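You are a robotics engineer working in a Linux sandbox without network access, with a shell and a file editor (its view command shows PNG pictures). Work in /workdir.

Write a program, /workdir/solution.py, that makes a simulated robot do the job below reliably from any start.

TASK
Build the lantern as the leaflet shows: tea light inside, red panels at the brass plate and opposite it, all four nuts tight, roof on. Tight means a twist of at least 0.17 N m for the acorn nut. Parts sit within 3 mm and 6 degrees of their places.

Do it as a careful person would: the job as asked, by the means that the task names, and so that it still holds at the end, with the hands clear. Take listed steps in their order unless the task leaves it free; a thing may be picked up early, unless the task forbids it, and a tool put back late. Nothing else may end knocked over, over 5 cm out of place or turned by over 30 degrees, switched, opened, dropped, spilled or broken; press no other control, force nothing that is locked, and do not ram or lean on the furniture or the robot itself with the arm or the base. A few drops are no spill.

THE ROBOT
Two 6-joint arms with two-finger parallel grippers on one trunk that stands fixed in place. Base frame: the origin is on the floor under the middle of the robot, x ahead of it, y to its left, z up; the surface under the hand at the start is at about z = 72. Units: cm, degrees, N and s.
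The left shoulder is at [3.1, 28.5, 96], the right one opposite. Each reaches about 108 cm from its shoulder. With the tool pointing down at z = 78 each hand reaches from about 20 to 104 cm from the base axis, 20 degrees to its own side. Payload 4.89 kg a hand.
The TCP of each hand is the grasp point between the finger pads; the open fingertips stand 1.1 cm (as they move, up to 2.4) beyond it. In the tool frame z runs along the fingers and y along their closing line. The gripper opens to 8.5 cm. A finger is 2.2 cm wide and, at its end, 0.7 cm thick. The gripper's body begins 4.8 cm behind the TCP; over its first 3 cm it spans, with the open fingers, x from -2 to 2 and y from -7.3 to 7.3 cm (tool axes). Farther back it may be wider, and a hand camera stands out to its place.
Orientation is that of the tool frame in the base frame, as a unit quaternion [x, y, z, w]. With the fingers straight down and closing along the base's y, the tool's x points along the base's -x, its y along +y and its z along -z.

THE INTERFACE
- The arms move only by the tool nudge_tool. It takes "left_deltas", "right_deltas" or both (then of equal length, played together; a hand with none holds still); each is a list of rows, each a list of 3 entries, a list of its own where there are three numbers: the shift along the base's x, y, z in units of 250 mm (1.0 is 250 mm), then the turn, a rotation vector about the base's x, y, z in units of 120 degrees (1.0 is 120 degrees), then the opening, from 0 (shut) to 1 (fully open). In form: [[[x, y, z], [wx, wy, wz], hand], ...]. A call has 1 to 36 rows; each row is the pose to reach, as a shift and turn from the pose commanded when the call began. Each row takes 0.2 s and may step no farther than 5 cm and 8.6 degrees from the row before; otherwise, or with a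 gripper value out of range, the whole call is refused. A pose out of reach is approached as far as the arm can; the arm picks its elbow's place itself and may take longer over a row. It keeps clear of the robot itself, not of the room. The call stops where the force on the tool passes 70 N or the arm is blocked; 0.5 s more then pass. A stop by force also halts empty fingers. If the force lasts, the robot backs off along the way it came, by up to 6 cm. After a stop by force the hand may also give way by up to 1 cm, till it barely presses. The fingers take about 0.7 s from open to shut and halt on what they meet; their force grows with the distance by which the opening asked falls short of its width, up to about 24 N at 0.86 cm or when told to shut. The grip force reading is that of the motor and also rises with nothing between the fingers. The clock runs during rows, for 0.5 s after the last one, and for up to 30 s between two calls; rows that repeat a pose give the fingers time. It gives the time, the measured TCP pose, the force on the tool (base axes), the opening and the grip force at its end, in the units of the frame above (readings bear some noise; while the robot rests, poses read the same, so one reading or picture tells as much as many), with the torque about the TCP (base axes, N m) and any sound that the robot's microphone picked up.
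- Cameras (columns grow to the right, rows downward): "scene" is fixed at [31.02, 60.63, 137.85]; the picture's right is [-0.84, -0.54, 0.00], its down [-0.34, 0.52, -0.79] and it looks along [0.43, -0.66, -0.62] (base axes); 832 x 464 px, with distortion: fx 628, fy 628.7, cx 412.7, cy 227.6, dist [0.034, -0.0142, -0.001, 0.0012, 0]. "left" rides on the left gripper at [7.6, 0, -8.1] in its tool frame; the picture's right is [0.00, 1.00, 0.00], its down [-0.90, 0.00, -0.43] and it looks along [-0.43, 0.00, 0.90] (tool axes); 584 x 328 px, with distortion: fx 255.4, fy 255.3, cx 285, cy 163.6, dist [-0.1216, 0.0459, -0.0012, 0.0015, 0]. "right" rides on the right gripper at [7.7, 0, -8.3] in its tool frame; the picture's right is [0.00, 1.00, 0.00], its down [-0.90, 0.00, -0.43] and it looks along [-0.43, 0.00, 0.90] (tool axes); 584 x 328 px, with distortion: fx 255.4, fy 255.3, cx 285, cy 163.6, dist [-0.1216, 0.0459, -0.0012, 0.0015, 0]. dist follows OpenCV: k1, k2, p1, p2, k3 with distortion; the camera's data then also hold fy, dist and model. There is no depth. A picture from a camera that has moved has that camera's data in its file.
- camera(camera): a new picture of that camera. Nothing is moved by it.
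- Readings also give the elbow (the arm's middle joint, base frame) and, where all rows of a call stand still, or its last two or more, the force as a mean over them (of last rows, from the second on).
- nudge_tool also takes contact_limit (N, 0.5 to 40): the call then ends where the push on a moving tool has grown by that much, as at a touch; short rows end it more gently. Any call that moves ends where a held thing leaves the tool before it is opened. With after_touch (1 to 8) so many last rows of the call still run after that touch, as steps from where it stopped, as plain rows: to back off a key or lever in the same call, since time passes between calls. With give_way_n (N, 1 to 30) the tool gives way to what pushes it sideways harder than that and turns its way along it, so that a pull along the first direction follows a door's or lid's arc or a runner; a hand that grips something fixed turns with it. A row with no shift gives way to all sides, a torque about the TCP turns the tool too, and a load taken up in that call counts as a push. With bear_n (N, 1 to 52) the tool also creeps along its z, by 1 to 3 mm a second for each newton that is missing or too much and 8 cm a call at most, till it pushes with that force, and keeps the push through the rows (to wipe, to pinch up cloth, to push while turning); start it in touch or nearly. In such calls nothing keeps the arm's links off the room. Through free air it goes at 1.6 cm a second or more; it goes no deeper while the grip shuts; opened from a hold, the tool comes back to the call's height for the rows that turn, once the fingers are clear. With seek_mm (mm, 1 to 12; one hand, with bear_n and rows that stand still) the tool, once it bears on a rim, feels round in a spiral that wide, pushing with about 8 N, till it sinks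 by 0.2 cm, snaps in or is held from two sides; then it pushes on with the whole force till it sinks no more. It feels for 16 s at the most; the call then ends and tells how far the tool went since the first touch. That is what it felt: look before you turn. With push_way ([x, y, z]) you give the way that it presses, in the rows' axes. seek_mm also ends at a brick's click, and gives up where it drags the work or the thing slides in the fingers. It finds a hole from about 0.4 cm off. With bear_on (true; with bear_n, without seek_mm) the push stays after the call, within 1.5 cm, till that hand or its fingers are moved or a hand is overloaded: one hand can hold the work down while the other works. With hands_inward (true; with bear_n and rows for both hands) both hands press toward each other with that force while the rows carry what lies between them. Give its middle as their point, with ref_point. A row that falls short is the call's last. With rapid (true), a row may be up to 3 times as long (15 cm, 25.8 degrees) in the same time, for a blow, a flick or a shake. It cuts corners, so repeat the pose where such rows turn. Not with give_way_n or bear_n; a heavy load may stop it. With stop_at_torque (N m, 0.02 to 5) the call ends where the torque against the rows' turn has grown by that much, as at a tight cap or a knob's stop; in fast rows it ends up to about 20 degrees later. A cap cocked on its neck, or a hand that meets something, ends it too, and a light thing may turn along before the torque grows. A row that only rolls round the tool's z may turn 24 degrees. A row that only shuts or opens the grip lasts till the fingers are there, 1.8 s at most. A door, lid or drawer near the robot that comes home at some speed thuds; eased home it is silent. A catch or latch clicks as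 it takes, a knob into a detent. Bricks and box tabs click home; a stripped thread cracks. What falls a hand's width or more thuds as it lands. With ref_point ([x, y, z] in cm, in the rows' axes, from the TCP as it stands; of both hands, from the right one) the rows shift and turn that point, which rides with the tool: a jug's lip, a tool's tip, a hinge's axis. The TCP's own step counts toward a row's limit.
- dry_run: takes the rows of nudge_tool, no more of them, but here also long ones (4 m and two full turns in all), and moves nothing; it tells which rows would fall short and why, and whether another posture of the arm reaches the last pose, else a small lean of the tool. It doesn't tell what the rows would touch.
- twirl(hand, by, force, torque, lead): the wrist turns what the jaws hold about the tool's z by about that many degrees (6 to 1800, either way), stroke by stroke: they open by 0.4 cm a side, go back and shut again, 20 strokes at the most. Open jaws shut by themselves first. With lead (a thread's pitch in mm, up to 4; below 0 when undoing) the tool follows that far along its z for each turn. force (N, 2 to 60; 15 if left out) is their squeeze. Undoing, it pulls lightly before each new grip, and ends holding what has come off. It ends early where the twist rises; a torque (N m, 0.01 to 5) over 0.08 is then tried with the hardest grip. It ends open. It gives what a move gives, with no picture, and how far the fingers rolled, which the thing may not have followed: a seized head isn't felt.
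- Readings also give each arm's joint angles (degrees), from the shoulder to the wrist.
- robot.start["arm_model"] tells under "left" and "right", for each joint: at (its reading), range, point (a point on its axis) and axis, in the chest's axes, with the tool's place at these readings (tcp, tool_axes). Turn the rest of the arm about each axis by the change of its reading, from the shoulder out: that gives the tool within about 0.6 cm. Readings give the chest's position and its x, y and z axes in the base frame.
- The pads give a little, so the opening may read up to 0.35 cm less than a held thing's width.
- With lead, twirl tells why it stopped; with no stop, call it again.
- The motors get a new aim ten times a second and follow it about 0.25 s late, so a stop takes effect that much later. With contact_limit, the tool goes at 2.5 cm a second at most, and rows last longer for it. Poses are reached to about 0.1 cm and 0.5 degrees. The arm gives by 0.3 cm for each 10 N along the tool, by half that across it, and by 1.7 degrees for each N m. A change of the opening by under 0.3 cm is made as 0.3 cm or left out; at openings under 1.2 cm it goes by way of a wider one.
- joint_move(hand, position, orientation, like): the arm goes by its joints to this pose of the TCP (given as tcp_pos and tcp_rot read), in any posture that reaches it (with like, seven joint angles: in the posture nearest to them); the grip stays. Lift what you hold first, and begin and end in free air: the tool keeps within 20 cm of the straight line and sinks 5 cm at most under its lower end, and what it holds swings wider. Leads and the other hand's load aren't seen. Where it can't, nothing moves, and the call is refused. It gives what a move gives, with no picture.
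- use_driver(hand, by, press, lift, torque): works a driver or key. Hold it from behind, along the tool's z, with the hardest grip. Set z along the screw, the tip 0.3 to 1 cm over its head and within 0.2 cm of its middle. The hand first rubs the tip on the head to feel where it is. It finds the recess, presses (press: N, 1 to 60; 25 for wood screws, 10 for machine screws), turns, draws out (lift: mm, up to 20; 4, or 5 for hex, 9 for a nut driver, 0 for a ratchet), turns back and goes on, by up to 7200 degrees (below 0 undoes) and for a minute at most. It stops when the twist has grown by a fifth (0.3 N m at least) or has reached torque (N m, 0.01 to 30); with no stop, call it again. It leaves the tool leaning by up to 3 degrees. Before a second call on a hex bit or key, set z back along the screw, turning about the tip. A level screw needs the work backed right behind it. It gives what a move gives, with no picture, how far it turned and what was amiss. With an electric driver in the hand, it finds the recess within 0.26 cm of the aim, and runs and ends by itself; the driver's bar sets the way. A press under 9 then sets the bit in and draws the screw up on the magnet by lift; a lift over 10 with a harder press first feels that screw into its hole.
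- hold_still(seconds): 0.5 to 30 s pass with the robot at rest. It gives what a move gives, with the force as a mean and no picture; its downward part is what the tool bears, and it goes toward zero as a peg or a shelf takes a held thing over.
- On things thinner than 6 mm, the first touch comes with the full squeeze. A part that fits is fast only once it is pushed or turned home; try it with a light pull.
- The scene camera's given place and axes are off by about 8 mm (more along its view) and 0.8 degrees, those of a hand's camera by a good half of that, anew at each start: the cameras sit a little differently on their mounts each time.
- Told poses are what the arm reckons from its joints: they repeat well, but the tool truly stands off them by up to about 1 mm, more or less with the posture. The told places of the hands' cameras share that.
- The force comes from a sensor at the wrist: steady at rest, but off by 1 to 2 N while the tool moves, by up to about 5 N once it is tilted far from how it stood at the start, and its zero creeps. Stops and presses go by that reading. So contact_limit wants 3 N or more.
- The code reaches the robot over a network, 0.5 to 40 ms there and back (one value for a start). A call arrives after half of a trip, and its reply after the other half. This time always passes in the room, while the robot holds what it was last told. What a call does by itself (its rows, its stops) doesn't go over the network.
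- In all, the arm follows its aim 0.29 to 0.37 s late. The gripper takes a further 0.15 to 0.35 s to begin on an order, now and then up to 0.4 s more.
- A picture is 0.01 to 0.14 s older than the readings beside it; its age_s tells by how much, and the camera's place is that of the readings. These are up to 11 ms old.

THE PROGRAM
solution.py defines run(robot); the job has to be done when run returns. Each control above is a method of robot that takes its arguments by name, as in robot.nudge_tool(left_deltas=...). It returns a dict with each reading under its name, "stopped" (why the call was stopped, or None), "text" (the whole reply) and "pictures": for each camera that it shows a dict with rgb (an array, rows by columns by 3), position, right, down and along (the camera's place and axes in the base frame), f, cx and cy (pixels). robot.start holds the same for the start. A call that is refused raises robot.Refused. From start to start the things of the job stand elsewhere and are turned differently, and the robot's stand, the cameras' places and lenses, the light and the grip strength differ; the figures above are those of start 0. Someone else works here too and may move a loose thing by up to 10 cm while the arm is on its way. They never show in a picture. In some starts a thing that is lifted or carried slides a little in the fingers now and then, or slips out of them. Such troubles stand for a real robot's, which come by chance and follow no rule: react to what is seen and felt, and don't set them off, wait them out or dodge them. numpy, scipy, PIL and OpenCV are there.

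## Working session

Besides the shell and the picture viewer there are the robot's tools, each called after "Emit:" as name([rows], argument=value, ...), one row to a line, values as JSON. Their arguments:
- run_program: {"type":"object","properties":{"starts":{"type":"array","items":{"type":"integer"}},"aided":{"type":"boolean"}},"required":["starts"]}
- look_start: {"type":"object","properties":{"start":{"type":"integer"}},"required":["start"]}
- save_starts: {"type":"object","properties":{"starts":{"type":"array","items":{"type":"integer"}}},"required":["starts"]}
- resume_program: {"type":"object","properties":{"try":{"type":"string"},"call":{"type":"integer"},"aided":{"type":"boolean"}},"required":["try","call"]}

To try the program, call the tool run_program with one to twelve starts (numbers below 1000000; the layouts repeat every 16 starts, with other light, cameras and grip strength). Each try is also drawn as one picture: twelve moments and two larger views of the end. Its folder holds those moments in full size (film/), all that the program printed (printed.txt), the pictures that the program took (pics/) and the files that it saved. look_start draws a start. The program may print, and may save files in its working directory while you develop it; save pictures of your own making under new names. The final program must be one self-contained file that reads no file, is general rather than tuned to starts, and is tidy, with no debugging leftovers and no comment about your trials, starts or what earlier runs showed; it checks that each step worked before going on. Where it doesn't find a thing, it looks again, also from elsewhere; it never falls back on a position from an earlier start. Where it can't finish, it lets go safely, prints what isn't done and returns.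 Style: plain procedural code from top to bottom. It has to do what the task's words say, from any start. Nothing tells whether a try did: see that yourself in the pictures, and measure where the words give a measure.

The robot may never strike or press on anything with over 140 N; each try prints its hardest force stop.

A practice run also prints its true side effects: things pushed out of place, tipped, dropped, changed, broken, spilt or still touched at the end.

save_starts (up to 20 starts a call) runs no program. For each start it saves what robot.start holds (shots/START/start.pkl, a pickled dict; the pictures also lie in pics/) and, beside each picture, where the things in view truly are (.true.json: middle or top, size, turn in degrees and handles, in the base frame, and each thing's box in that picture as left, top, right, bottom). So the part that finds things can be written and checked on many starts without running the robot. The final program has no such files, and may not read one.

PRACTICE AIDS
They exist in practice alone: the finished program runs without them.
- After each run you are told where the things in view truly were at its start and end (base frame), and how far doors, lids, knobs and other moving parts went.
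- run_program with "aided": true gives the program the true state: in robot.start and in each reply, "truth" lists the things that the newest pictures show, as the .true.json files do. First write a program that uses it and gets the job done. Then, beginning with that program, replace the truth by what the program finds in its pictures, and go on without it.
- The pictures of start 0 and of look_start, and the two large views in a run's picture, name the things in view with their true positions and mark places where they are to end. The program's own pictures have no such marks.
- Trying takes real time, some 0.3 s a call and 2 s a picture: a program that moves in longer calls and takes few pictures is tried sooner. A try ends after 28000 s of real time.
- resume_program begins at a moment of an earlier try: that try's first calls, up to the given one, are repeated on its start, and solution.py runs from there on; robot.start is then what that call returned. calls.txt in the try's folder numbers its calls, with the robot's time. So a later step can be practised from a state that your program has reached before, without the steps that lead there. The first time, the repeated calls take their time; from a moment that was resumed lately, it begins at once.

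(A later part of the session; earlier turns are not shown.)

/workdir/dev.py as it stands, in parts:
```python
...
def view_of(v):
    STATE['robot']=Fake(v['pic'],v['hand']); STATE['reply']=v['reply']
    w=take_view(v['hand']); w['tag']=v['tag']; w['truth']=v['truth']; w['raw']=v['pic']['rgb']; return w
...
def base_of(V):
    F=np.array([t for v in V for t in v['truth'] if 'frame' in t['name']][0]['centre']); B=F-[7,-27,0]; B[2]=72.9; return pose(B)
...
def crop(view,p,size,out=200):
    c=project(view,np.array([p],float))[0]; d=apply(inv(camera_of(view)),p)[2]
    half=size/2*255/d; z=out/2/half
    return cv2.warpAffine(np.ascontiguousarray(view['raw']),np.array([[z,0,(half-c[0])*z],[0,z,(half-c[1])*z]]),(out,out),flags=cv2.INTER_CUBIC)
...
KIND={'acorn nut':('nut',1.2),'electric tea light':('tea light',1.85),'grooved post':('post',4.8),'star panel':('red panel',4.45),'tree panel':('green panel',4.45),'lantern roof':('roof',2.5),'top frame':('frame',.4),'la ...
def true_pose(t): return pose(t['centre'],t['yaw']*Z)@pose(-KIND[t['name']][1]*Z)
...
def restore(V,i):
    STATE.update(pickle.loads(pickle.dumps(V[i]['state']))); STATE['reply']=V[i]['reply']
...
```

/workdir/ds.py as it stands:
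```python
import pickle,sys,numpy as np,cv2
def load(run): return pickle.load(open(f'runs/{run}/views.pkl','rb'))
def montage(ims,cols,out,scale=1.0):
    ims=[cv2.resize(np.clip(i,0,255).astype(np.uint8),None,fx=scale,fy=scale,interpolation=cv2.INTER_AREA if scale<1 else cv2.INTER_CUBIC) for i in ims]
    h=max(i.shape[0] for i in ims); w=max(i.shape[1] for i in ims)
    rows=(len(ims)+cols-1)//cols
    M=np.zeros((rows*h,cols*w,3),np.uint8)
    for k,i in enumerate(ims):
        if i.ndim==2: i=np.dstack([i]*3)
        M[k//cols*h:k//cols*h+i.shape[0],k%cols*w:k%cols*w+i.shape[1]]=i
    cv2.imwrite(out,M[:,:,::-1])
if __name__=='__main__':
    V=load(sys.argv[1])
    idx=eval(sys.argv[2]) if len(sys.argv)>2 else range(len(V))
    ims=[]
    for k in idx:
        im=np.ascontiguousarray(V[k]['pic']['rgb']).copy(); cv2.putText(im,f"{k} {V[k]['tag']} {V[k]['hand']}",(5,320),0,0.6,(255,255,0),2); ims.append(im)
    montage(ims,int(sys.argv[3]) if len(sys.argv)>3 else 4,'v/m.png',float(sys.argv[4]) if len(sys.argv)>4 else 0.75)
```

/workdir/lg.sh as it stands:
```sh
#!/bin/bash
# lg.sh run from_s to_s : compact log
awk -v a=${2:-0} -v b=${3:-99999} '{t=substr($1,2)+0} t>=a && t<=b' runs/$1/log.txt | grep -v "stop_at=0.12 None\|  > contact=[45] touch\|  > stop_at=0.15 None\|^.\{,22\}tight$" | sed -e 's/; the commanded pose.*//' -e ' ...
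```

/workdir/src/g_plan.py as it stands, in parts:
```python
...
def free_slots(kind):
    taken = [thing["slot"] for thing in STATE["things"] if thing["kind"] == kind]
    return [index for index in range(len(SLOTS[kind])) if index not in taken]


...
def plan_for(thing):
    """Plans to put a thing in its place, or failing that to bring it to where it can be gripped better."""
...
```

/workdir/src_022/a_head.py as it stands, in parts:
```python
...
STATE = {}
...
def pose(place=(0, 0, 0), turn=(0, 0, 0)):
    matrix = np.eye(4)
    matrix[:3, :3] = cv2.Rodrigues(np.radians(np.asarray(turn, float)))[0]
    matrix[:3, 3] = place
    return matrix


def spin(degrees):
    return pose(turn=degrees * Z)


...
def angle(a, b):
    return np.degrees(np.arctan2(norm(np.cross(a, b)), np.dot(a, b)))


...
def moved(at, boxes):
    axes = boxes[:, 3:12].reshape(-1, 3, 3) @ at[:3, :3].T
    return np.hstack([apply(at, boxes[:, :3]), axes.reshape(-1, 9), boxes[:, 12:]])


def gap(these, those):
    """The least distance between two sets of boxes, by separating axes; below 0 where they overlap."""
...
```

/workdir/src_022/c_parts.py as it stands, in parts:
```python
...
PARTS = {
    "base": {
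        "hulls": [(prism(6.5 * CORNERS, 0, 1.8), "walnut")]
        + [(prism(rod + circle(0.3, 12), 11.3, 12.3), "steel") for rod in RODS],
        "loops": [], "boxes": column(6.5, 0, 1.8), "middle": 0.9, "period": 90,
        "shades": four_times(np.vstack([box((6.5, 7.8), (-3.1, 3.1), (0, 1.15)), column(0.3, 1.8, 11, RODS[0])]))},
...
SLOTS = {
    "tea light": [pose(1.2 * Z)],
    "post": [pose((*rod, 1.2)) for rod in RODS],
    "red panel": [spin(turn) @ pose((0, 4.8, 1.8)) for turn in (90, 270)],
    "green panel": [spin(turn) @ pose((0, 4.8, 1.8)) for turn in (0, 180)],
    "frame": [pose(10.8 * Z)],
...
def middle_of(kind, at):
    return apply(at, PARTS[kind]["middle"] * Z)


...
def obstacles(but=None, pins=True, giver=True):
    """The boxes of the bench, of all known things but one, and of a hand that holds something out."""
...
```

```bash
cd /workdir; ls runs | tail -14; grep -c FAIL mc2.txt; grep FAIL mc2.txt | cut -c1-160; grep -n "nudge" runs/024_start69/log.txt | head -3; ./lg.sh 024_start69 | tail -70 | head -45
```

```text
022_start9
023_start12
024_start1
024_start12
024_start48
024_start66
024_start67
024_start69
024_start70
024_start71
024_start75
024_start76
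024_start78
024_start9
6
FAIL there is no way to get at the nut 153 nut #12 L0 B(86, 6.8) at [10.6 -7.   1.2] t90 z-axis [ 0.8 -0.6]:  107s
FAIL loop 180 green panel #8 L0 B(76, 1.8) at [13.7  8.1  0.2] t90 z-axis [-1.  -0.2]: push3 drag3 push3 drag3 push3 push3 push6 push3 push6 push3 push6 push6 4
FAIL there is no way to get at the nut 232 nut #11 L0 B(76, 1.8) at [-2.6  2.5  3. ] t0 z-axis [0. 0.]:  66s
FAIL there is no way to get at the post 263 post #4 L7 B(86, 6.8) at [10.6 -1.9  2.8] t90 z-axis [-0.9  0.5]: push3 push3 9s
FAIL loop 281 nut #13 L13 B(81, 6.8) at [9.  1.8 1.2] t90 z-axis [-1.  -0.1]: push3 push3 push3 push3 push3 push3 push3 push3 push3 push3 push3 push3 1031s
FAIL there is no way to get at the nut 333 nut #12 L7 B(81, 11.8) at [-2.9 -1.8  3. ] t123 z-axis [ 0.4 -0.7]:  49s
90:[1278s c527 v147] nudge left [81.47 14.54 76.73] yaw 0 lean [ 0. -0.] [0. 3. 0.] False 0.3s
92:[1305s c532 v147] TROUBLE the green panel had to be nudged into the open < advance < build < run < run < <module> < _run_code < _run_module_as_main
111:[1620s c654 v179] nudge left [79.71 24.82 77.71] yaw 0 lean [ 0. -0.] [0. 3. 0.] True 0.3s
[1520s c614 v173] over edges [87.53 33.59 75.14] yaw 0 planned [87.57 33.33 75.4] yaw 0 F [0.3 -0.5 1.]
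[1527s c619 v173] picked o 8.22 grip 22.4
[1533s c620 v173] plan 0.2s right cost 11.6 w 0.3 o 2.7/2.7 [59.77 -3.06 88.01] yaw -6 lean [44. -17.] -> slot 0 [80.78 11.62 83.5] yaw 0 lean [0 -15.]
[1557s c633 v174] picked o 0.28 grip 18.1
[1567s c637 v175] lined [81.08 11.71 90.84] tilt 0 err [0.08 0.01 0.14] true tilt 1 | moved in hand [0.01 0.02 0.08] bq 0.73
[1608s c649 v177] inspected green panel left q 0.71 [81.04 11.65 79.2] tilt 0 err [0.04 0.05 0.1] true tilt 0 slot 0
[1620s c654 v179] inspected green panel left q 0.84 [81.73 21.73 74.38] tilt 90 err [0.13 0.03 0.08] true tilt 90 slot None
[1620s c654 v179] NO PLAN
[1620s c654 v179] nudge left [79.71 24.82 77.71] yaw 0 [0 3. 0] True 0.3s
[1640s c657 v179] > contact=3 touch [79.68 24.77 77.7] yaw -0 F [-0.2 0.2 1.] T [-0.01 -0.07 -0.01] o 0.0
[1645s c660 v179] TROUBLE the green panel had to be nudged into the open
[1692s c686 v189] survey 23s missing [] frame [88. -20.2 74.6] t0; roof [68.3 -27.4 74.2] t11; tea light [62.3 -9.1 73.] t0; nut [75.6 -6.1 74.2] t0; nut [86.1 -5.7 74.2]
[1731s c691 v191] inspected green panel left q 0.83 [81.68 21.73 74.37] tilt 90 err [0.08 0.03 0.07] true tilt 90 slot None
[1731s c691 v191] NO PLAN
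[1731s c691 v191] nudge left [79.65 24.82 77.7] yaw 0 [0 3. 0] True 0.3s
[1751s c694 v191] > contact=3 touch [79.65 24.82 77.57] yaw -0 F [0.4 -0.1 2.] T [0.02 0.02 0.02] o 0.0
[1757s c697 v191] TROUBLE the green panel had to be nudged into the open
[1800s c722 v201] survey 20s missing [] frame [88. -20.2 74.6] t0; roof [68.3 -27.4 74.3] t12; tea light [62.3 -9.1 73.] t0; nut [75.6 -6.1 74.2] t0; nut [86.1 -5.7 74.2]
[1836s c727 v203] inspected green panel left q 0.81 [81.69 21.75 74.44] tilt 90 err [0.09 0.05 0.14] true tilt 90 slot None
[1836s c727 v203] NO PLAN
[1836s c727 v203] nudge left [79.67 24.85 77.78] yaw 0 [0 3. 0] True 0.3s
[1863s c733 v203] TROUBLE the green panel had to be nudged into the open
[1906s c758 v213] survey 22s missing [] frame [88. -20.2 74.5] t0; roof [68.3 -27.4 74.3] t12; tea light [62.3 -9.1 73.] t0; nut [75.6 -6.1 74.2] t0; nut [86.1 -5.7 74.2]
[1944s c763 v215] inspected green panel left q 0.81 [81.61 21.76 74.4] tilt 90 err [0.11 0.06 0.1] true tilt 90 slot None
[1944s c763 v215] NO PLAN
[1944s c763 v215] nudge left [79.6 24.86 77.75] yaw 0 [0 3. 0] True 0.2s
[1968s c769 v215] TROUBLE the green panel had to be nudged into the open
[2012s c794 v225] survey 24s missing [] frame [88. -20.2 74.6] t0; roof [68.3 -27.4 74.3] t12; tea light [62.3 -9.1 73.] t0; nut [86.1 -5.7 74.2] t0; nut [75.6 -6.1 74.2]
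[2053s c799 v227] inspected green panel left q 0.81 [81.65 21.79 74.45] tilt 90 err [0.15 0.09 0.15] true tilt 90 slot None
[2053s c799 v227] NO PLAN
[2053s c799 v227] nudge left [79.61 24.87 77.8] yaw 0 [0 3. 0] True 0.4s
[2081s c805 v227] TROUBLE the green panel had to be nudged into the open
[2124s c830 v237] survey 25s missing [] frame [88. -20.2 74.6] t0; roof [68.3 -27.4 74.2] t12; tea light [62.3 -9.1 73.] t0; nut [75.6 -6.1 74.2] t0; nut [86.1 -5.7 74.2]
[2166s c835 v239] inspected green panel left q 0.80 [81.67 21.74 74.42] tilt 90 err [0.07 0.04 0.12] true tilt 90 slot None
[2166s c835 v239] NO PLAN
[2166s c835 v239] nudge left [83.97 17.75 76.74] yaw -45 [-1.5 2.6 0] False 0.3s
[2189s c839 v239] > contact=3.5 touch [82.66 20.07 76.86] yaw -45 F [0 -0.6 1.4] T [0.19 -0.01 0] o 0.0
[2191s c840 v239] TROUBLE the green panel had to be nudged into the open
[2234s c865 v249] survey 24s missing [] frame [88. -20.2 74.6] t0; roof [68.3 -27.4 74.3] t12; tea light [62.3 -9.1 73.] t0; nut [75.5 -6.1 74.2] t0; nut [86.1 -5.7 74.2]
[2274s c870 v251] inspected green panel left q 0.82 [81.65 21.76 74.35] tilt 90 err [0.05 0.06 0.05] true tilt 90 slot None
[2274s c870 v251] NO PLAN
[2274s c870 v251] nudge left [79.57 24.82 77.69] yaw 0 [0 3. 0] True 0.3s
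[2301s c873 v251] > contact=3 touch [79.57 24.84 77.2] yaw 0 F [-0.1 1. 0.7] T [-0.09 -0.07 -0.01] o 0.0
[2306s c876 v251] TROUBLE the green panel had to be nudged into the open
[2350s c901 v261] survey 24s missing [] frame [88. -20.2 74.5] t0; roof [68.3 -27.4 74.2] t11; tea light [62.3 -9.1 73.] t0; nut [75.6 -6.1 74.2] t0; nut [86. -5.7 74.2] 
```

```bash
cd /workdir; grep -h "tight \|CRACK" runs/024_start12/log.txt runs/024_start48/log.txt | cut -c1-400; for r in 12 48 1 76 66 70 69 78; do tail -1 runs/024_start$r/log.txt; done
```

```text
[717s c304 v67] tight -121 15 150 -75 60 -165 -30 105 -121 -138! -142! -145s
[993s c402 v75] tight -136 -1 134 -90 45 -180 -45 91 -133 -153! -157! -160s
[1438s c563 v97] tight 137 47 -42 -132 137 47 -43 -134 136 47 -43 -133 137 47 -43 -133 137 47 -43 -133 137 47 -43 -88! -92! -96s -97s
[1765s c686 v110] tight 20 153 -72 63 -162 -28 107 -121 14 -38! -40! -43s
[1004s c406 v91] tight 120 -105 30 165 -59 77 -149 -14 122 103! 98! 87s
[1420s c546 v113] tight 62 -162 -28 106 -121 14 149 -76 59 29! 37! 19s
[1680s c642 v121] tight -75 60 -165 -31 105 -121 13 148 -76 -116! -120! -129s
[2100s c791 v139] tight 74 -150 -15 121 -104 31 165 -60 76 62! 51! 42s
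[1772s c688 v110] end 4729s real
[2109s c793 v139] end 5519s real
[1293s c538 v133] end 2965s real
[1622s c663 v156] end 3683s real
[2320s c895 v268] end 5092s real
[966s c368 v134] end 2495s real
[2859s c1063 v311] end 6159s real
[1902s c691 v219] end 3973s real
```

```bash
cd /workdir; ./lg.sh 024_start78 | grep -v survey | sed -n '/DEV DROP/,$p' | head -48 | cut -c1-150
```

```text
[400s c194 v56] DEV DROP red panel from [74.07 33.38 87.31]
[403s c196 v56] TROUBLE dev drop
[488s c226 v68] inspected red panel left q 0.81 [73.77 33.38 77.3] tilt 5 err [0.07 0.08 0] true tilt 5 slot None
[488s c226 v68] plan 0.1s left cost 7.0 w 0.3 o 2.7/2.7 [73.37 33.38 81.61] yaw -90 lean [0 -5.] -> slot 0 [76.17 6.87 83.45] yaw 90
[509s c237 v69] picked o 0.29 grip 21.9
[514s c238 v69] DEV DROP red panel from [74.82 21.69 92.63]
[517s c240 v69] TROUBLE dev drop
[597s c267 v81] inspected red panel left q 0.83 [86.04 33.37 77.32] tilt 0 err [0.04 0.07 0.02] true tilt 0 slot None
[597s c267 v81] plan 0.2s left cost 6.7 w 0.3 o 2.7/2.7 [86.04 33.37 81.65] yaw 90 -> slot 0 [76.17 6.87 83.45] yaw 90
[619s c278 v82] picked o 0.29 grip 22.2
[626s c281 v83] lined [76.02 6.89 90.61] tilt 0 err [-0.08 0.19 0.01] true tilt 0 | moved in hand [-0.07 0 0] bq 0.68
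[660s c292 v85] inspected red panel left q 0.88 [76.18 6.87 79.12] tilt 1 err [-0.02 0.17 0.02] true tilt 0 slot 0
[670s c296 v87] inspected red panel left q 0.92 [80.48 25. 74.13] tilt 90 err [-0.02 0.1 0.03] true tilt 90 slot None
[670s c296 v87] NO PLAN
[670s c296 v87] nudge left [83.99 29.67 76.7] yaw -0 lean [0 20.] [-1.5 -2.6 0] False 0.2s
[693s c301 v87] TROUBLE the red panel had to be nudged into the open
[780s c331 v99] inspected red panel left q 0.88 [80.47 24.99 74.15] tilt 90 err [-0.03 0.09 0.05] true tilt 90 slot None
[780s c331 v99] NO PLAN
[780s c331 v99] nudge left [83.98 29.67 76.72] yaw -0 lean [0 20.] [-1.5 -2.6 0] False 0.2s
[806s c336 v99] TROUBLE the red panel had to be nudged into the open
[895s c366 v111] inspected red panel left q 0.93 [80.47 24.95 74.14] tilt 90 err [-0.03 0.05 0.04] true tilt 90 slot None
[895s c366 v111] NO PLAN
[895s c366 v111] nudge left [83.17 29.63 76.46] yaw -45 [-1.5 -2.6 0] False 0.2s
[915s c371 v111] TROUBLE the red panel had to be nudged into the open
[1002s c401 v123] inspected red panel left q 0.89 [80.48 24.96 74.05] tilt 90 err [-0.02 0.06 -0.05] true tilt 90 slot None
[1002s c401 v123] NO PLAN
[1002s c401 v123] nudge left [86.2 28.26 75.42] yaw 0 [-2.6 -1.5 0] False 0.2s
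[1025s c406 v123] TROUBLE the red panel had to be nudged into the open
[1111s c436 v135] inspected red panel left q 0.92 [78.32 24.72 74.01] tilt 90 err [-0.08 0.12 0.01] true tilt 90 slot None
[1111s c436 v135] NO PLAN
[1111s c436 v135] nudge left [84.92 24.72 76.32] yaw 0 [-6. 0 0.] False 0.2s
[1128s c440 v135] > contact=3.5 touch [83.86 24.75 76.28] yaw 0 F [1.1 1. -0.1] T [-0.1 -0.05 -0.01] o 0.0
[1130s c441 v135] TROUBLE the red panel had to be nudged into the open
[1218s c471 v147] inspected red panel left q 0.94 [78.2 24.68 74.] tilt 90 err [0 0.08 0] true tilt 90 slot None
[1218s c471 v147] NO PLAN
[1218s c471 v147] nudge left [84.8 24.68 76.31] yaw 0 [-6. 0 0.] False 0.3s
[1240s c475 v147] > contact=3.5 touch [83.94 24.69 76.39] yaw -0 F [1.2 0.8 -0.2] T [-0.07 -0.05 -0.01] o 0.0
[1242s c476 v147] TROUBLE the red panel had to be nudged into the open
[1334s c506 v159] inspected red panel left q 0.91 [78.24 24.62 73.96] tilt 90 err [-0.06 0.12 -0.04] true tilt 90 slot None
[1334s c506 v159] NO PLAN
[1334s c506 v159] nudge left [84.84 23.81 75.58] yaw -0 lean [20. 0] [-10. 0 0.] False 0.3s
[1353s c510 v159] > contact=3.5 touch [84.04 23.81 75.67] yaw -0 lean [20. 0] F [1.2 1.9 0.6] T [-0.3 -0.09 -0.07] o 0.0
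[1355s c511 v159] TROUBLE the red panel had to be nudged into the open
[1441s c541 v171] inspected red panel left q 0.92 [78.31 24.61 74.13] tilt 90 err [0.01 0.11 0.13] true tilt 90 slot None
[1441s c541 v171] NO PLAN
[1441s c541 v171] nudge left [84.51 24.61 76.44] yaw 0 [-6. 0 0.] False 0.3s
[1460s c545 v171] > contact=3.5 touch [83.94 24.61 76.52] yaw 0 F [0.9 1.1 0] T [-0.12 -0.11 -0.02] o 0.0
[1461s c546 v171] TROUBLE the red panel had to be nudged into the open
```

```bash
cd /workdir; grep -n -B3 "did not get there" runs/024_start66/log.txt | grep -v survey | cut -c1-210 | head -24; echo; ./lg.sh 024_start70 | grep -v survey | grep -B4 -A1 "not where it was" | cut -c1-160 | head -30
```

```text
46-[668s c293 v85] inspected red panel left q 0.85 [66.22 -8.11 79.13] tilt 0 yaw 90.1 err [ 0.02 -0.01  0.03] true tilt 0 yaw 90.0 slot 0
47-[681s c298 v87] inspected red panel right q 0.92 [ 52.37 -17.53  76.13] tilt 90 yaw 62.2 err [-0.03 -0.03  0.03] true tilt 90 yaw 152.0 slot None
48-[681s c298 v87] plan 0.5s left cost 15.7 w 0.3 o 2.7/2.7 [ 50.51 -21.06  76.97] yaw 62 lean [ 40. -21.] -> slot None  [63.95 19.17 81.32] yaw 90 lean [-45.   0.]
49:[698s c301 v87] TROUBLE the hand did not get there < travel < travel < pick < advance < build
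51-[775s c327 v99] inspected red panel right q 0.92 [ 52.38 -17.52  76.12] tilt 90 yaw 62.3 err [-0.02 -0.02  0.02] true tilt 90 yaw 152.0 slot None
52-[775s c327 v99] plan 0.5s left cost 16.3 w 0.3 o 2.7/2.7 [ 50.52 -21.05  76.96] yaw 62 lean [ 40. -21.] -> slot None  [63.95 19.17 81.32] yaw 90 lean [-45.   0.]
53:[794s c330 v99] TROUBLE the hand did not get there < travel < travel < pick < advance < build
55-[860s c356 v111] inspected red panel right q 0.92 [ 52.39 -17.51  76.13] tilt 90 yaw 62.1 err [-0.01 -0.01  0.03] true tilt 90 yaw 152.0 slot None
56-[860s c356 v111] plan 0.5s left cost 16.5 w 0.3 o 2.7/2.7 [ 50.53 -21.03  76.96] yaw 62 lean [ 40. -21.] -> slot None  [63.95 19.17 81.32] yaw 90 lean [-45.   0.]
57:[875s c359 v111] TROUBLE the hand did not get there < travel < travel < pick < advance < build
59-[952s c385 v123] inspected red panel right q 0.93 [ 52.35 -17.52  76.13] tilt 90 yaw 62.2 err [-0.05 -0.02  0.03] true tilt 90 yaw 152.0 slot None
60-[952s c385 v123] plan 0.4s left cost 16.0 w 0.3 o 2.7/2.7 [ 50.49 -21.05  76.96] yaw 62 lean [ 40. -21.] -> slot None  [63.95 19.17 81.32] yaw 90 lean [-45.   0.]
61:[966s c388 v123] TROUBLE the hand did not get there < travel < travel < pick < advance < build
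63-[1041s c414 v135] inspected red panel right q 0.91 [ 52.36 -17.49  76.13] tilt 90 yaw 62.3 err [-0.04  0.01  0.03] true tilt 90 yaw 152.0 slot None
64-[1041s c414 v135] plan 0.8s left cost 16.4 w 0.3 o 2.7/2.7 [ 50.51 -21.02  76.97] yaw 62 lean [ 40. -21.] -> slot None  [63.95 19.17 81.32] yaw 90 lean [-45.   0.]
65:[1064s c417 v135] TROUBLE the hand did not get there < travel < travel < pick < advance < build
67-[1142s c443 v147] inspected red panel right q 0.92 [ 52.35 -17.5   76.13] tilt 90 yaw 62.2 err [-0.05 -0.    0.03] true tilt 90 yaw 152.0 slot None
68-[1142s c443 v147] plan 0.7s left cost 16.0 w 0.3 o 2.7/2.7 [ 50.49 -21.03  76.96] yaw 62 lean [ 40. -21.] -> slot None  [63.95 19.17 81.32] yaw 90 lean [-45.   0.]
69:[1159s c446 v147] TROUBLE the hand did not get there < travel < travel < pick < advance < build
71-[1239s c472 v159] inspected red panel right q 0.92 [ 52.41 -17.54  76.12] tilt 90 yaw 62.3 err [ 0.01 -0.04  0.02] true tilt 90 yaw 152.0 slot None
72-[1239s c472 v159] plan 0.7s left cost 17.1 w 0.3 o 2.7/2.7 [ 50.55 -21.07  76.95] yaw -118 lean [ 40. -21.] -> slot None  [63.95 19.17 81.32] yaw -90 lean [-45.   0.]
73:[1254s c475 v159] TROUBLE the hand did not get there < travel < travel < pick < advance < build
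75-[1331s c501 v171] inspected red panel right q 0.91 [ 52.38 -17.52  76.13] tilt 90 yaw 62.0 err [-0.02 -0.02  0.03] true tilt 90 yaw 152.0 slot None
76-[1331s c501 v171] plan 0.6s left cost 17.4 w 0.3 o 2.7/2.7 [ 50.52 -21.04  76.96] yaw -118 lean [ 40. -21.] -> slot None  [63.95 19.17 81.32] yaw -90 lean [-45.   0.]

[227s c109 v44] plan 1.8s right cost 7.1 w 3.7 o 6.1/6.1 [58.76 -16.02 75.39] yaw -15 -> slot 0 [76.04 1.67 77.48] yaw 0
[248s c120 v45] picked o 3.63 grip 34.8
[252s c121 v45] DEV DROP tea light from [70.25 -4.2 89.19]
[255s c123 v45] TROUBLE dev drop
[346s c153 v57] TROUBLE the tea light is not where it was
[434s c182 v69] TROUBLE the tea light is not where it was
[522s c211 v81] TROUBLE the tea light is not where it was
[610s c240 v93] TROUBLE the tea light is not where it was
[699s c269 v105] TROUBLE the tea light is not where it was
[784s c298 v117] inspected tea light right q 0.81 [67.76 -7.52 74.72] tilt 90 err [0.06 -0.02 0.02] true tilt 91 slot None
```

```bash
cd /workdir; grep survey runs/024_start70/log.txt | sed 's/.*\(tea light [^;]*\).*/\1/' ; cat t21.py; cat dev.py; sed -n 298,303p runs/024_start66/calls.txt | cut -c1-600; cat t22.py
```

```text
tea light [ 58.3 -17.8  73.1] t2
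tea light [ 58.7 -16.   73.1] t1
tea light [68.2 -6.9 74.9] t172
tea light [68.2 -6.9 74.9] t173
tea light [68.2 -6.9 74.9] t172
tea light [68.2 -6.9 74.9] t172
tea light [68.2 -6.9 74.9] t171
tea light [68.2 -6.8 74.9] t90
tea light [76.   1.7 75.3] t2
from dev import *
run=sys.argv[1]; V=load(run); idx=[int(a) for a in sys.argv[2:]]
ims=[np.ascontiguousarray(V[i]['pic']['rgb']) for i in idx]
rows=[np.hstack(ims[i:i+2]) for i in range(0,len(ims),2)]
cv2.imwrite('v/a.png',np.vstack(rows)[:,:,::-1])
import os,sys,pickle,time
for f in sorted(os.listdir('/workdir/src')):
    if f.endswith('.py') and f[0]<'y': exec(compile(open('/workdir/src/'+f).read(),f,'exec'))
from ds import load,montage
class Fake:
    def __init__(s,pic,hand): s.p={hand:pic}
    def camera(s,camera): return {'pictures':s.p}
def view_of(v):
    STATE['robot']=Fake(v['pic'],v['hand']); STATE['reply']=v['reply']
    w=take_view(v['hand']); w['tag']=v['tag']; w['truth']=v['truth']; w['raw']=v['pic']['rgb']; return w
STATE['mount_error']={h:np.eye(4) for h in HANDS}; STATE['giver']=None
np.set_printoptions(precision=2,suppress=True,linewidth=170)
def base_of(V):
    F=np.array([t for v in V for t in v['truth'] if 'frame' in t['name']][0]['centre']); B=F-[7,-27,0]; B[2]=72.9; return pose(B)
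def overlay(view,items,zoom=3,half=None,blockers=NO_BOXES,edges=False,centre=None):
    kind,at=items[0]
    c=project(view,apply(at,[PARTS[kind]['middle']*Z]) if centre is None else np.array([centre]))[0]
    if half is None: half=int(np.abs(project(view,apply(at,np.vstack([h for h,_ in PARTS[kind]['hulls']])))-c).max()+12)
    M=np.array([[zoom,0,(half-c[0])*zoom],[0,zoom,(half-c[1])*zoom]])
    im=cv2.warpAffine(np.ascontiguousarray(view['raw']),M,(int(2*half*zoom),)*2,flags=cv2.INTER_CUBIC)
    for kind,at in items:
        P,O,C=edge_points(view,kind,at,blockers)
        if not len(P): continue
        px=project(view,apply(at,P))
        for p in px@M[:,:2].T+M[:,2]: cv2.circle(im,tuple(np.round(p*8).astype(int)),8,(0,255,255),-1,cv2.LINE_AA,3)
        if edges:
            o,cl=find_edges(view,px,O,C,3)
            for p,w in zip((px+o[:,None]*O)@M[:,:2].T+M[:,2],cl):
                if w>.15: cv2.circle(im,tuple(np.round(p*8).astype(int)),8,(255,0,255),-1,cv2.LINE_AA,3)
    return im
def plane_view(view,at,xr,yr,ppc=20,grid=1,raw=True):
    """picture of plane z=0 of pose at; columns = x, rows = -y"""
    xs=np.arange(xr[0]*ppc,xr[1]*ppc+1)/ppc; ys=np.arange(yr[1]*ppc,yr[0]*ppc-1,-1)/ppc
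    G=np.stack([*np.meshgrid(xs,ys),np.zeros((len(ys),len(xs)))],-1)
    px=project(view,apply(at,G.reshape(-1,3))).reshape(*G.shape[:2],2).astype(np.float32)
    im=cv2.remap(np.ascontiguousarray(view['raw']),px,None,cv2.INTER_CUBIC)
    if grid:
        o=im.copy()
        for x in np.arange(np.ceil(xr[0]/grid)*grid,xr[1]+.01,grid):
            c=int(round((x-xr[0])*ppc)); cv2.line(o,(c,0),(c,len(ys)),(0,255,255),1); cv2.putText(im,f'{x:g}',(c-4,10),0,.33,(255,255,255),1)
        for y in np.arange(np.ceil(yr[0]/grid)*grid,yr[1]+.01,grid):
            r=int(round((yr[1]-y)*ppc)); cv2.line(o,(0,r),(len(xs),r),(0,255,255),1); cv2.putText(im,f'{y:g}',(0,r+3),0,.33,(255,255,255),1)
        im=cv2.addWeighted(im,.75,o,.25,0)
    return im
def views_of(s,run='016'):
    V=load(f'{run}_start{s}'); C=pickle.load(open('cal.pkl','rb'))
    for h in HANDS: STATE['mount_error'][h]=C[s,h]
    return [view_of(v) for v in V],base_of(V)
def crop(view,p,size,out=200):
    c=project(view,np.array([p],float))[0]; d=apply(inv(camera_of(view)),p)[2]
    half=size/2*255/d; z=out/2/half
    return cv2.warpAffine(np.ascontiguousarray(view['raw']),np.array([[z,0,(half-c[0])*z],[0,z,(half-c[1])*z]]),(out,out),flags=cv2.INTER_CUBIC)
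def things_of(W):
    T=[]
    for w in W:
        for t in w['truth']:
            if 'centre' in t and not any(t['name']==u['name'] and norm(np.subtract(t['centre'],u['centre']))<.5 for u in T): T.append(t)
    return T
def best_views(W,p,n):
    ok=[w for w in W if in_sight(w,np.array([p],float)+1.3*np.vstack([np.eye(3),-np.eye(3)]),NO_BOXES).all()]
    return sorted(ok,key=lambda w:norm(camera_of(w)[:3,3]-p))[:n]
KIND={'acorn nut':('nut',1.2),'electric tea light':('tea light',1.85),'grooved post':('post',4.8),'star panel':('red panel',4.45),'tree panel':('green panel',4.45),'lantern roof':('roof',2.5),'top frame':('frame',.4),'lantern base':('base',6.15)}
def true_pose(t): return pose(t['centre'],t['yaw']*Z)@pose(-KIND[t['name']][1]*Z)
def set_pine(W,B):
    STATE['pine']={}
    for h in HANDS:
        P=apply(B,[[x,y,0] for x in np.arange(-10.5,14,1) for y in (-10,10)])
        w=[w for w in W if w['hand']==h][0]; STATE['pine'][h]=np.median(sample(w['rgb'],project(w,P)[None])[0],axis=0)
CLEATS=np.vstack([moved(spin(t),box((6.5,7.8),(-3.1,3.1),(0,1.15))) for t in (0,90,180,270)]+[column(.3,1.8,11,r) for r in RODS])
def restore(V,i):
    STATE.update(pickle.loads(pickle.dumps(V[i]['state']))); STATE['reply']=V[i]['reply']
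def tp(T):
    l, y = lean_and_yaw(T); return f"{T[:3,3]} yaw {y:.0f} lean {l[:2].round(0)}"
def vs_truth(kind, at, truth):
    c = apply(at, dict(KIND.values())[kind] * Z)
    T = [t for t in truth if KIND.get(t['name'], [0])[0] == kind]
    out = f"{c} tilt {tilt_of(at):.0f} yaw {yaw_of(at):.1f}"
    if T:
        t = min(T, key=lambda t: norm(c - t['centre'])); out += f" err {c - t['centre']} true tilt {t['tilt']} yaw {t['yaw']}"
    return out
def nearest_thing(kind,p): return min((t for t in STATE['things'] if t['kind']==kind),key=lambda t:norm(middle_of(kind,t['at'])-p))
298 681.4 s camera
299 686.0 s nudge_tool
300 687.9 s nudge_tool
301 698.1 s nudge_tool
302 700.1 s nudge_tool
303 703.2 s nudge_tool
from dev import *
for run,i,kind,c in (('020_start1',67,'red panel',(69,24.2,74.2)),('022_start1',126,'green panel',(70.7,15,76.2)),('020_start13',139,'green panel',(86.7,31.8,73.6))):
    V=load(run); restore(V,i); W=[view_of(V[j]) for j in (i-1,i)]; th=nearest_thing(kind,np.array(c)); th['at'],q=best_fit(kind,look_alikes(kind,th['at']),W,th)
    for sb in (0,1,2,3):
        STATE['setbacks']=sb; t0=time.time(); r=nudge_plan(th); print(run,'   nudge',r[0],tp(r[1]),r[2],r[3],time.time()-t0)
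V=load('022_start1')
for a,b in ((115,125),(127,137)):
    restore(V,b-1); W=[view_of(v) for v in V[a:b]]; STATE['things']=[t for t in STATE['things'] if t['slot'] is not None]; B=STATE['base']
    for off in (0,1,2,3) if a==115 else (0,):
        STATE['base']=shifted(B,off*Y); follow_base(W); print(off,(STATE['base']-B)[:3,3])
```

```bash
cd /workdir; cat > t23.py <<'E'
from dev import *
ims=[]
for run,idx,p in (('024_start69',(177,178),(81.6,21.7,74.3)),('024_start78',(85,86),(80.5,25,74.1)),('024_start78',(145,146),(78.2,24.7,74)),('024_start70',(57,58),(67.7,-7.5,74.7))):
    V=load(run)
    for i in idx:
        restore(V,i); w=view_of(V[i]); ims.append(crop(w,p,20 if '70' not in run else 10,300))
    del V
cv2.imwrite('v/a.png',np.vstack([np.hstack(ims[:4]),np.hstack(ims[4:])])[:,:,::-1])
E
python3 t23.py
```

```text
(no output)
```

View /workdir/v/a.png

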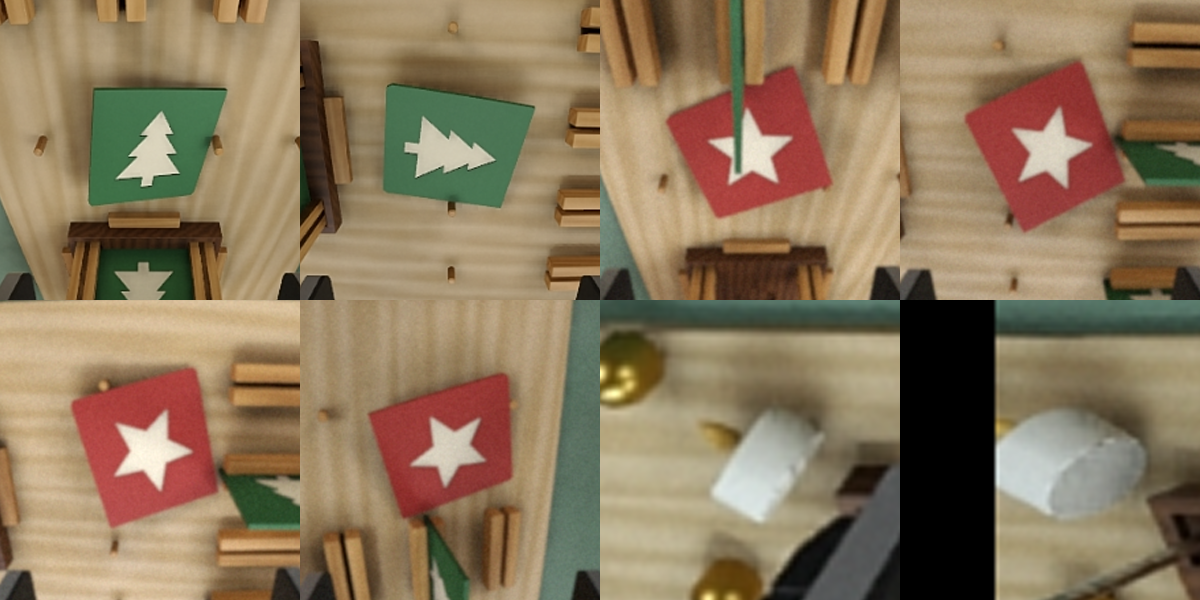

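```bash
cd /workdir; for f in runs/02[0-4]_start*/log.txt runs/01[7-9]_start*/log.txt; do grep -B3 "left the tool" $f | grep "plan\|  > .*left the tool" | sed -e "s|^|${f:5:12} |" -e 's/cost.*o [0-9.\/]* //' -e 's/ F .*//' -e 's/  */ /g' | cut -c1-150; done | tail -50; cat t20.py
```

```text
022_start60/ [555s c262 v77] plan 0.2s left [91.06 33.84 81.52] yaw -90 lean [-30. -0.] -> slot 1 [90.8 7.34 83.32] yaw -90 lean [-30. -0.]
022_start60/ [574s c274 v78] > the held thing left the tool [90.99 33.86 92.76] yaw -90 lean [-30. -1.]
022_start61/ [1752s c1093 v115] plan 1.6s left [76.12 -0.87 75.71] yaw 90 lean [-0. -0.] -> slot 0 [75.81 16.46 87.3 ] yaw 0 lean [-0. 0.]
022_start61/ [1776s c1105 v116] > the held thing left the tool [68.44 19.1 90.56] yaw -0 lean [-0. 0.]
022_start61/ [2547s c1659 v149] plan 20.6s left [88.7 -4.84 75.24] yaw 14 lean [-15. -4.] -> slot None [48.37 23.68 74.73] yaw -0 lean [ -0. -45.]
022_start61/ [2588s c1671 v150] > the held thing left the tool [60.92 4.67 94.46] yaw 8 lean [ -8. -22.]
022_start61/ [2768s c1753 v173] plan 7.9s left [51.46 23.82 74.8 ] yaw 0 lean [-0. 30.] -> slot None [48.72 23.68 74.85] yaw -0 lean [ -0. -48.]
022_start61/ [2793s c1765 v174] > the held thing left the tool [51.27 23.75 78.63] yaw 0 lean [-0. 21.]
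022_start61/ [2986s c1886 v195] plan 0.9s left [48.72 23.64 74.8 ] yaw -0 lean [ 0. -0.] -> slot 0 [75.81 16.46 87.3 ] yaw 0 lean [-0. 0.]
022_start61/ [3005s c1898 v196] > the held thing left the tool [48.88 23.65 90.47] yaw -0 lean [-0. 0.]
024_start66/ [1478s c555 v187] plan 0.3s right [64.02 18.35 81.67] yaw -90 lean [-0. 0.] -> slot 1 [75.73 -8.17 83.46] yaw 90 lean [0. 0.]
024_start66/ [1509s c568 v188] > the held thing left the tool [72.13 0.03 96.96] yaw 34 lean [ 0. -0.]
024_start69/ [688s c302 v88] over edges [63.53 15.91 73.2 ] yaw -72 lean [ 0. -0.] planned [63.33 15.85 73.25] yaw -72 lean [-0. -0.]
024_start69/ [700s c308 v88] > the held thing left the tool [60.64 3.37 83.75] yaw 62 lean [-37. -0.]
024_start69/ [955s c404 v115] over edges [ 64.01 -18.46 73.18] yaw 57 lean [ 0. -0.] planned [ 63.8 -18.34 73.27] yaw 57 lean [ 0. -0.]
024_start69/ [964s c410 v115] > the held thing left the tool [ 63.96 -18.48 86.59] yaw 57 lean [0. 0.]
017_start4/l [450s c233 v79] plan 0.1s left [76.08 28.35 81.67] yaw 90 lean [-0. 0.] -> slot 1 [75.85 1.83 83.46] yaw -90 lean [0. 0.]
017_start4/l [466s c241 v80] > {} stopped in row 15 (left hand): the held thing left the tool; the commanded pose is now the measured one [75.93 19.17
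018_start7/l [412s c199 v68] plan 0.2s right [ 87.8 -20.89 75.86] yaw 0 lean [ 0. -15.] -> slot 0 [80.72 6.96 85.46] yaw -0 lean [ -0. -15.]
018_start7/l [426s c207 v69] > the held thing left the tool [ 87.73 -20.84 87.16] yaw 0 lean [ -0. -15.]
018_start7/l [774s c366 v96] plan 1.2s left [80.14 -0.81 75.69] yaw 90 lean [-0. 0.] -> slot 1 [76.29 16.51 87.29] yaw 0 lean [-0. -0.]
018_start7/l [788s c374 v97] > the held thing left the tool [80.14 -0.83 81.04] yaw 90 lean [ 0. -0.]
018_start7/l [1647s c752 v182] plan 1.1s left [94.31 -2.1 75.89] yaw 15 lean [ 8. -29.] -> slot 0 [85.24 16.51 87.49] yaw 0 lean [ -0. -30.]
018_start7/l [1664s c760 v183] > the held thing left the tool [93.52 -1.81 91.21] yaw 15 lean [ 8. -29.]
018_start8/l [274s c135 v49] plan 0.2s left [92.02 26.78 81.86] yaw 1 lean [-0. -0.] -> slot 3 [85.79 6.98 83.05] yaw -0 lean [-0. -0.]
018_start8/l [291s c143 v50] > the held thing left the tool [87.18 11.27 96.59] yaw 0 lean [0. 0.]
018_start8/l [918s c416 v91] plan 1.3s left [82.51 -4.7 75.64] yaw -30 lean [0. 0.] -> slot 3 [85.79 6.98 87.23] yaw 0 lean [-0. -0.]
018_start8/l [936s c424 v92] > the held thing left the tool [83.52 -1.19 90.44] yaw -21 lean [ 0. -0.]
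018_start8/l [1440s c638 v137] plan 0.7s left [58.88 23.92 74.73] yaw 0 lean [ 0. -0.] -> slot 0 [85.79 16.58 87.23] yaw 0 lean [-0. -0.]
018_start8/l [1458s c646 v138] > the held thing left the tool [73.71 19.83 92.54] yaw 0 lean [ 0. -0.]
"""Monte Carlo of the planner for dropped parts"""
from dev import *
import copy
rng=np.random.default_rng(int(sys.argv[1])); only=sys.argv[3:] 
L={}
for s in (0,4,8,12,13,7):
    V=load(f'016_start{s}'); B=base_of(V); T=[]
    for v in V:
        for t in v['truth']:
            if t['name'] in KIND and 'base' not in t['name'] and not any(t['name']==u['name'] and norm(np.subtract(t['centre'],u['centre']))<.5 for u in T): T.append(t)
    th=[]
    for t in T:
        k=KIND[t['name']][0]; at=true_pose(t)
        if t['tilt']: at=pose(t['centre'],-t['tilt']*Y if k!='nut' else t['tilt']*Y)@pose(-KIND[t['name']][1]*Z)
        th.append((k,inv(B)@at))
    L[s]=th
del V
BASES=[(76,1.8)]*3+[(71,6.8),(71,-8.2),(76,6.8),(71,1.8),(71,1.8),(81,6.8),(81,6.8),(81,6.8),(81,11.8),(81,11.8),(76,-8.2),(86,6.8),(71,11.8)]
TILTS={'tea light':(0,0,90,90,150),'post':(90,),'red panel':(90,),'green panel':(90,),'frame':(0,180),'nut':(0,90,90,123,45),'roof':(0,0,0,125)}
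def fake(h,T,o):
    STATE['reply']={h+'_tcp_pos':T[:3,3],h+'_tcp_rot':Rotation.from_matrix(T[:3,:3]).as_quat(),h+'_opening':o}
for n in range(int(sys.argv[2])):
    s=rng.choice(list(L)); b=BASES[rng.integers(16)]; B=pose((*b,72.9))
    STATE.update(bench=B,base=B,things=[{'kind':k,'at':B@a,'slot':None} for k,a in L[s]],setbacks=0,random=np.random.default_rng(0),hand='right',giver=None)
    order=[t for k in SLOTS for t in sorted([t for t in STATE['things'] if t['kind']==k],key=lambda t:t['at'][0,3])]
    k=rng.choice([i for i,t in enumerate(order) if not only or t['kind'].split()[-1] in only])
    for t in order[:k]:
        t['slot']=free_slots(t['kind'])[0]; t['at']=B@SLOTS[t['kind']][t['slot']]
    th=order[k]; kind=th['kind']; a,z=th['at'][:3,3],(B@SLOTS[kind][free_slots(kind)[0]])[:3,3]
    for _ in range(300):
        p=a+rng.uniform()*(z-a)+rng.normal(0,5,3); turn=spin(rng.uniform(0,360))@pose(turn=rng.choice(TILTS[kind])*X)@pose(-PARTS[kind]['middle']*Z)
        ok=[at for f in (-.9,0,1.8,11.6) for at in [pose((p[0],p[1],72.9+f-foot_of(kind,turn)))@turn] if -.02<gap(moved(shifted(at,.5*Z*(kind in('nut','roof','tea light'))),PARTS[kind]['boxes']),obstacles(th)) and gap(moved(at,PARTS[kind]['boxes']),obstacles(th))<.05]
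        if ok: break
    else: continue
    th['at']=ok[0]; rel=inv(B)@th['at']; head=f"{n} {kind} #{k} L{s} B{b} at {middle_of(kind,rel).round(1)} t{tilt_of(rel):.0f} z-axis {rel[:2,2].round(1)}:"; steps=[]; t0=time.time()
    try:
        for _ in range(12):
            p=plan_for(th)
            if p is None:
                if STATE['giver']: raise Trouble('taker')
                h,t,d,top=nudge_plan(th); th['at']=shifted(th['at'],d); steps.append(f"{'drag' if top else 'push'}{norm(d):.0f}" ); STATE['setbacks']+=1; continue
            steps.append(f"{p['hand'][0]}{p['cost']:.0f}{'H' if p['target']['giver'] else ''}"); th['at']=p['target']['at']; STATE['giver']=p['target']['giver']
            if STATE['giver']: fake(p['hand'],th['at']@p['grip']['pose'],p['grip']['width'])
            if p['target']['slot'] is not None: res='OK'; break
        else: res='FAIL loop'
    except Trouble as e: res='FAIL '+str(e)
    print(res,head,' '.join(steps),f'{time.time()-t0:.0f}s',flush=True)
```

```bash
cd /workdir; cat > mcl.py <<'E'
"""shared Monte Carlo helpers"""
from dev import *
from scipy.optimize import linprog
if not os.path.exists('lay.pkl'):
    L={}
    for s in (0,4,8,12,13,7):
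        V=load(f'016_start{s}'); B=base_of(V); T=[]
        for v in V:
            for t in v['truth']:
                if t['name'] in KIND and 'base' not in t['name'] and not any(t['name']==u['name'] and norm(np.subtract(t['centre'],u['centre']))<.5 for u in T): T.append(t)
        th=[]
        for t in T:
            k=KIND[t['name']][0]; at=true_pose(t)
            if t['tilt']: at=pose(t['centre'],-t['tilt']*Y if k!='nut' else t['tilt']*Y)@pose(-KIND[t['name']][1]*Z)
            th.append((k,inv(B)@at))
        L[s]=th
    pickle.dump(L,open('lay.pkl','wb'))
L=pickle.load(open('lay.pkl','rb'))
BASES=[(76,1.8)]*3+[(71,6.8),(71,-8.2),(76,6.8),(71,1.8),(71,1.8),(81,6.8),(81,6.8),(81,6.8),(81,11.8),(81,11.8),(76,-8.2),(86,6.8),(71,11.8)]
def fake(h,T,o):
    STATE['reply']={h+'_tcp_pos':T[:3,3],h+'_tcp_rot':Rotation.from_matrix(T[:3,:3]).as_quat(),h+'_opening':o}
def heights(P,boxes):
    ax=boxes[:,3:12].reshape(-1,3,3); o=np.column_stack([P,np.full(len(P),120.)])
    st=ax@(o.T[None]-boxes[:,:3,None]); al=(ax@(-Z))[:,:,None]+1e-12
    mid,half=-st/al,boxes[:,12:,None]/np.abs(al); en,le=(mid-half).max(1),(mid+half).min(1)
    return np.where(en<le,120-en,0).max(0)
def rest_panel(p,turn,others):
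    """a panel laid down flat at p, settling on what is under it"""
    R=spin(turn)[:2,:2]; g=np.stack(np.meshgrid(np.linspace(-4.1,4.1,28),np.linspace(-4.4,4.4,30)),-1).reshape(-1,2)@R.T
    h=heights(g+p[:2],others); r=linprog([0,0,1],A_ub=-np.column_stack([g,np.ones(len(g))]),b_ub=-h,bounds=[(None,None)]*3)
    if not r.success: return None
    a,b,c=r.x; n=np.array([-a,-b,1]); t=angle(n,Z)
    if t>35: return None
    ax=np.cross(Z,n); at=pose((p[0],p[1],c+.16),ax/max(norm(ax),1e-9)*t)@spin(turn)@pose(turn=90*X)@pose(-4.45*Z)
    return at if gap(moved(at,PARTS['red panel']['boxes']),others)>-.15 else None
def scene(rng,only):
    s=rng.choice(list(L)); b=BASES[rng.integers(16)]; B=pose((*b,72.9))
    STATE.update(bench=B,base=B,things=[{'kind':k,'at':B@a,'slot':None} for k,a in L[s]],setbacks=0,random=np.random.default_rng(0),hand='right',giver=None,failed=[])
    order=[t for k in SLOTS for t in sorted([t for t in STATE['things'] if t['kind']==k],key=lambda t:t['at'][0,3])]
    k=rng.choice([i for i,t in enumerate(order) if not only or t['kind'].split()[-1] in only])
    for t in order[:k]:
        t['slot']=free_slots(t['kind'])[0]; t['at']=B@SLOTS[t['kind']][t['slot']]
    th=order[k]; return s,b,B,k,th,th['at'][:3,3],(B@SLOTS[th['kind']][free_slots(th['kind'])[0]])[:3,3]
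E
cat > t24.py <<'E'
from mcl import *
rng=np.random.default_rng(int(sys.argv[1])); N=int(sys.argv[2]); res=[]
exec(open('x24.py').read())
for n in range(N):
    s,b,B,k,th,a,z=scene(rng,['panel'])
    for _ in range(100):
        at=rest_panel(a+rng.uniform()*(z-a)+rng.normal(0,4,3),rng.uniform(0,360),obstacles(th))
        if at is not None and at[2,3]<80: break
    th['at']=at; rel=inv(B)@at; t0=time.time(); out=trial(th)
    res.append(out); 
    if out!='plan': print(n,f"#{k} B{b} at {middle_of(th['kind'],rel).round(1)} slope {min(angle(at[:3,1],Z),angle(at[:3,1],-Z)):.0f} down {(rel[:2,1]*np.sign(rel[2,1])).round(2)} x {rel[:2,0].round(1)}",out,f'{time.time()-t0:.0f}s',flush=True)
import collections; print(collections.Counter(res))
E
cat > x24.py <<'E'
def trial(th):
    return 'plan' if plan_for(th) else 'none'
E
time python3 t24.py 1 100 | tail -50
```

```text
2 #5 B(81, 11.8) at [-5.8 13.3  1.4] slope 16 down [ 0.02 -0.28] x [-0.1  1. ] none 3s
12 #7 B(81, 11.8) at [ 5.3 15.7  1.7] slope 20 down [-0.08  0.34] x [ 0.2 -0.9] none 2s
16 #6 B(71, 6.8) at [ 5.6 13.8  1.5] slope 18 down [ 0.2  -0.24] x [ 0.6 -0.7] none 4s
36 #6 B(71, 1.8) at [ 4.9 14.2  1.7] slope 20 down [-0.22 -0.27] x [-0.6 -0.7] none 6s
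43 #6 B(81, 6.8) at [ 5.2 25.9  1.4] slope 0 down [ 0. -0.] x [-0.9 -0.3] none 5s
47 #6 B(71, 6.8) at [-0.6 12.7  1.3] slope 16 down [-0.06 -0.26] x [-0.2 -0.9] none 5s
69 #8 B(71, 6.8) at [ 5.1 13.9  1.5] slope 18 down [-0.02 -0.31] x [-0.1 -0.9] none 5s
73 #7 B(71, 11.8) at [ 3.  16.6  1.4] slope 16 down [0.01 0.28] x [ 0. -1.] none 3s
75 #8 B(81, 6.8) at [12.6 17.5  1.3] slope 15 down [-0.02  0.26] x [-0.1  1. ] none 2s
77 #8 B(86, 6.8) at [17.2 21.3  1.7] slope 21 down [-0.35 -0.01] x [-0.9 -0. ] none 4s
82 #8 B(71, -8.2) at [ 7.4 13.2  1.4] slope 15 down [-0.   -0.27] x [0.1 1. ] none 3s
93 #6 B(81, 11.8) at [-2.8 15.6  1.7] slope 20 down [-0.01  0.35] x [ 0.  -0.9] none 3s
97 #5 B(71, 1.8) at [-7.5 10.4  1.1] slope 12 down [-0.01  0.21] x [-0.  1.] none 5s
Counter({'plan': 87, 'none': 13})
real	3m56.455s
user	3m55.956s
sys	0m0.205s
```

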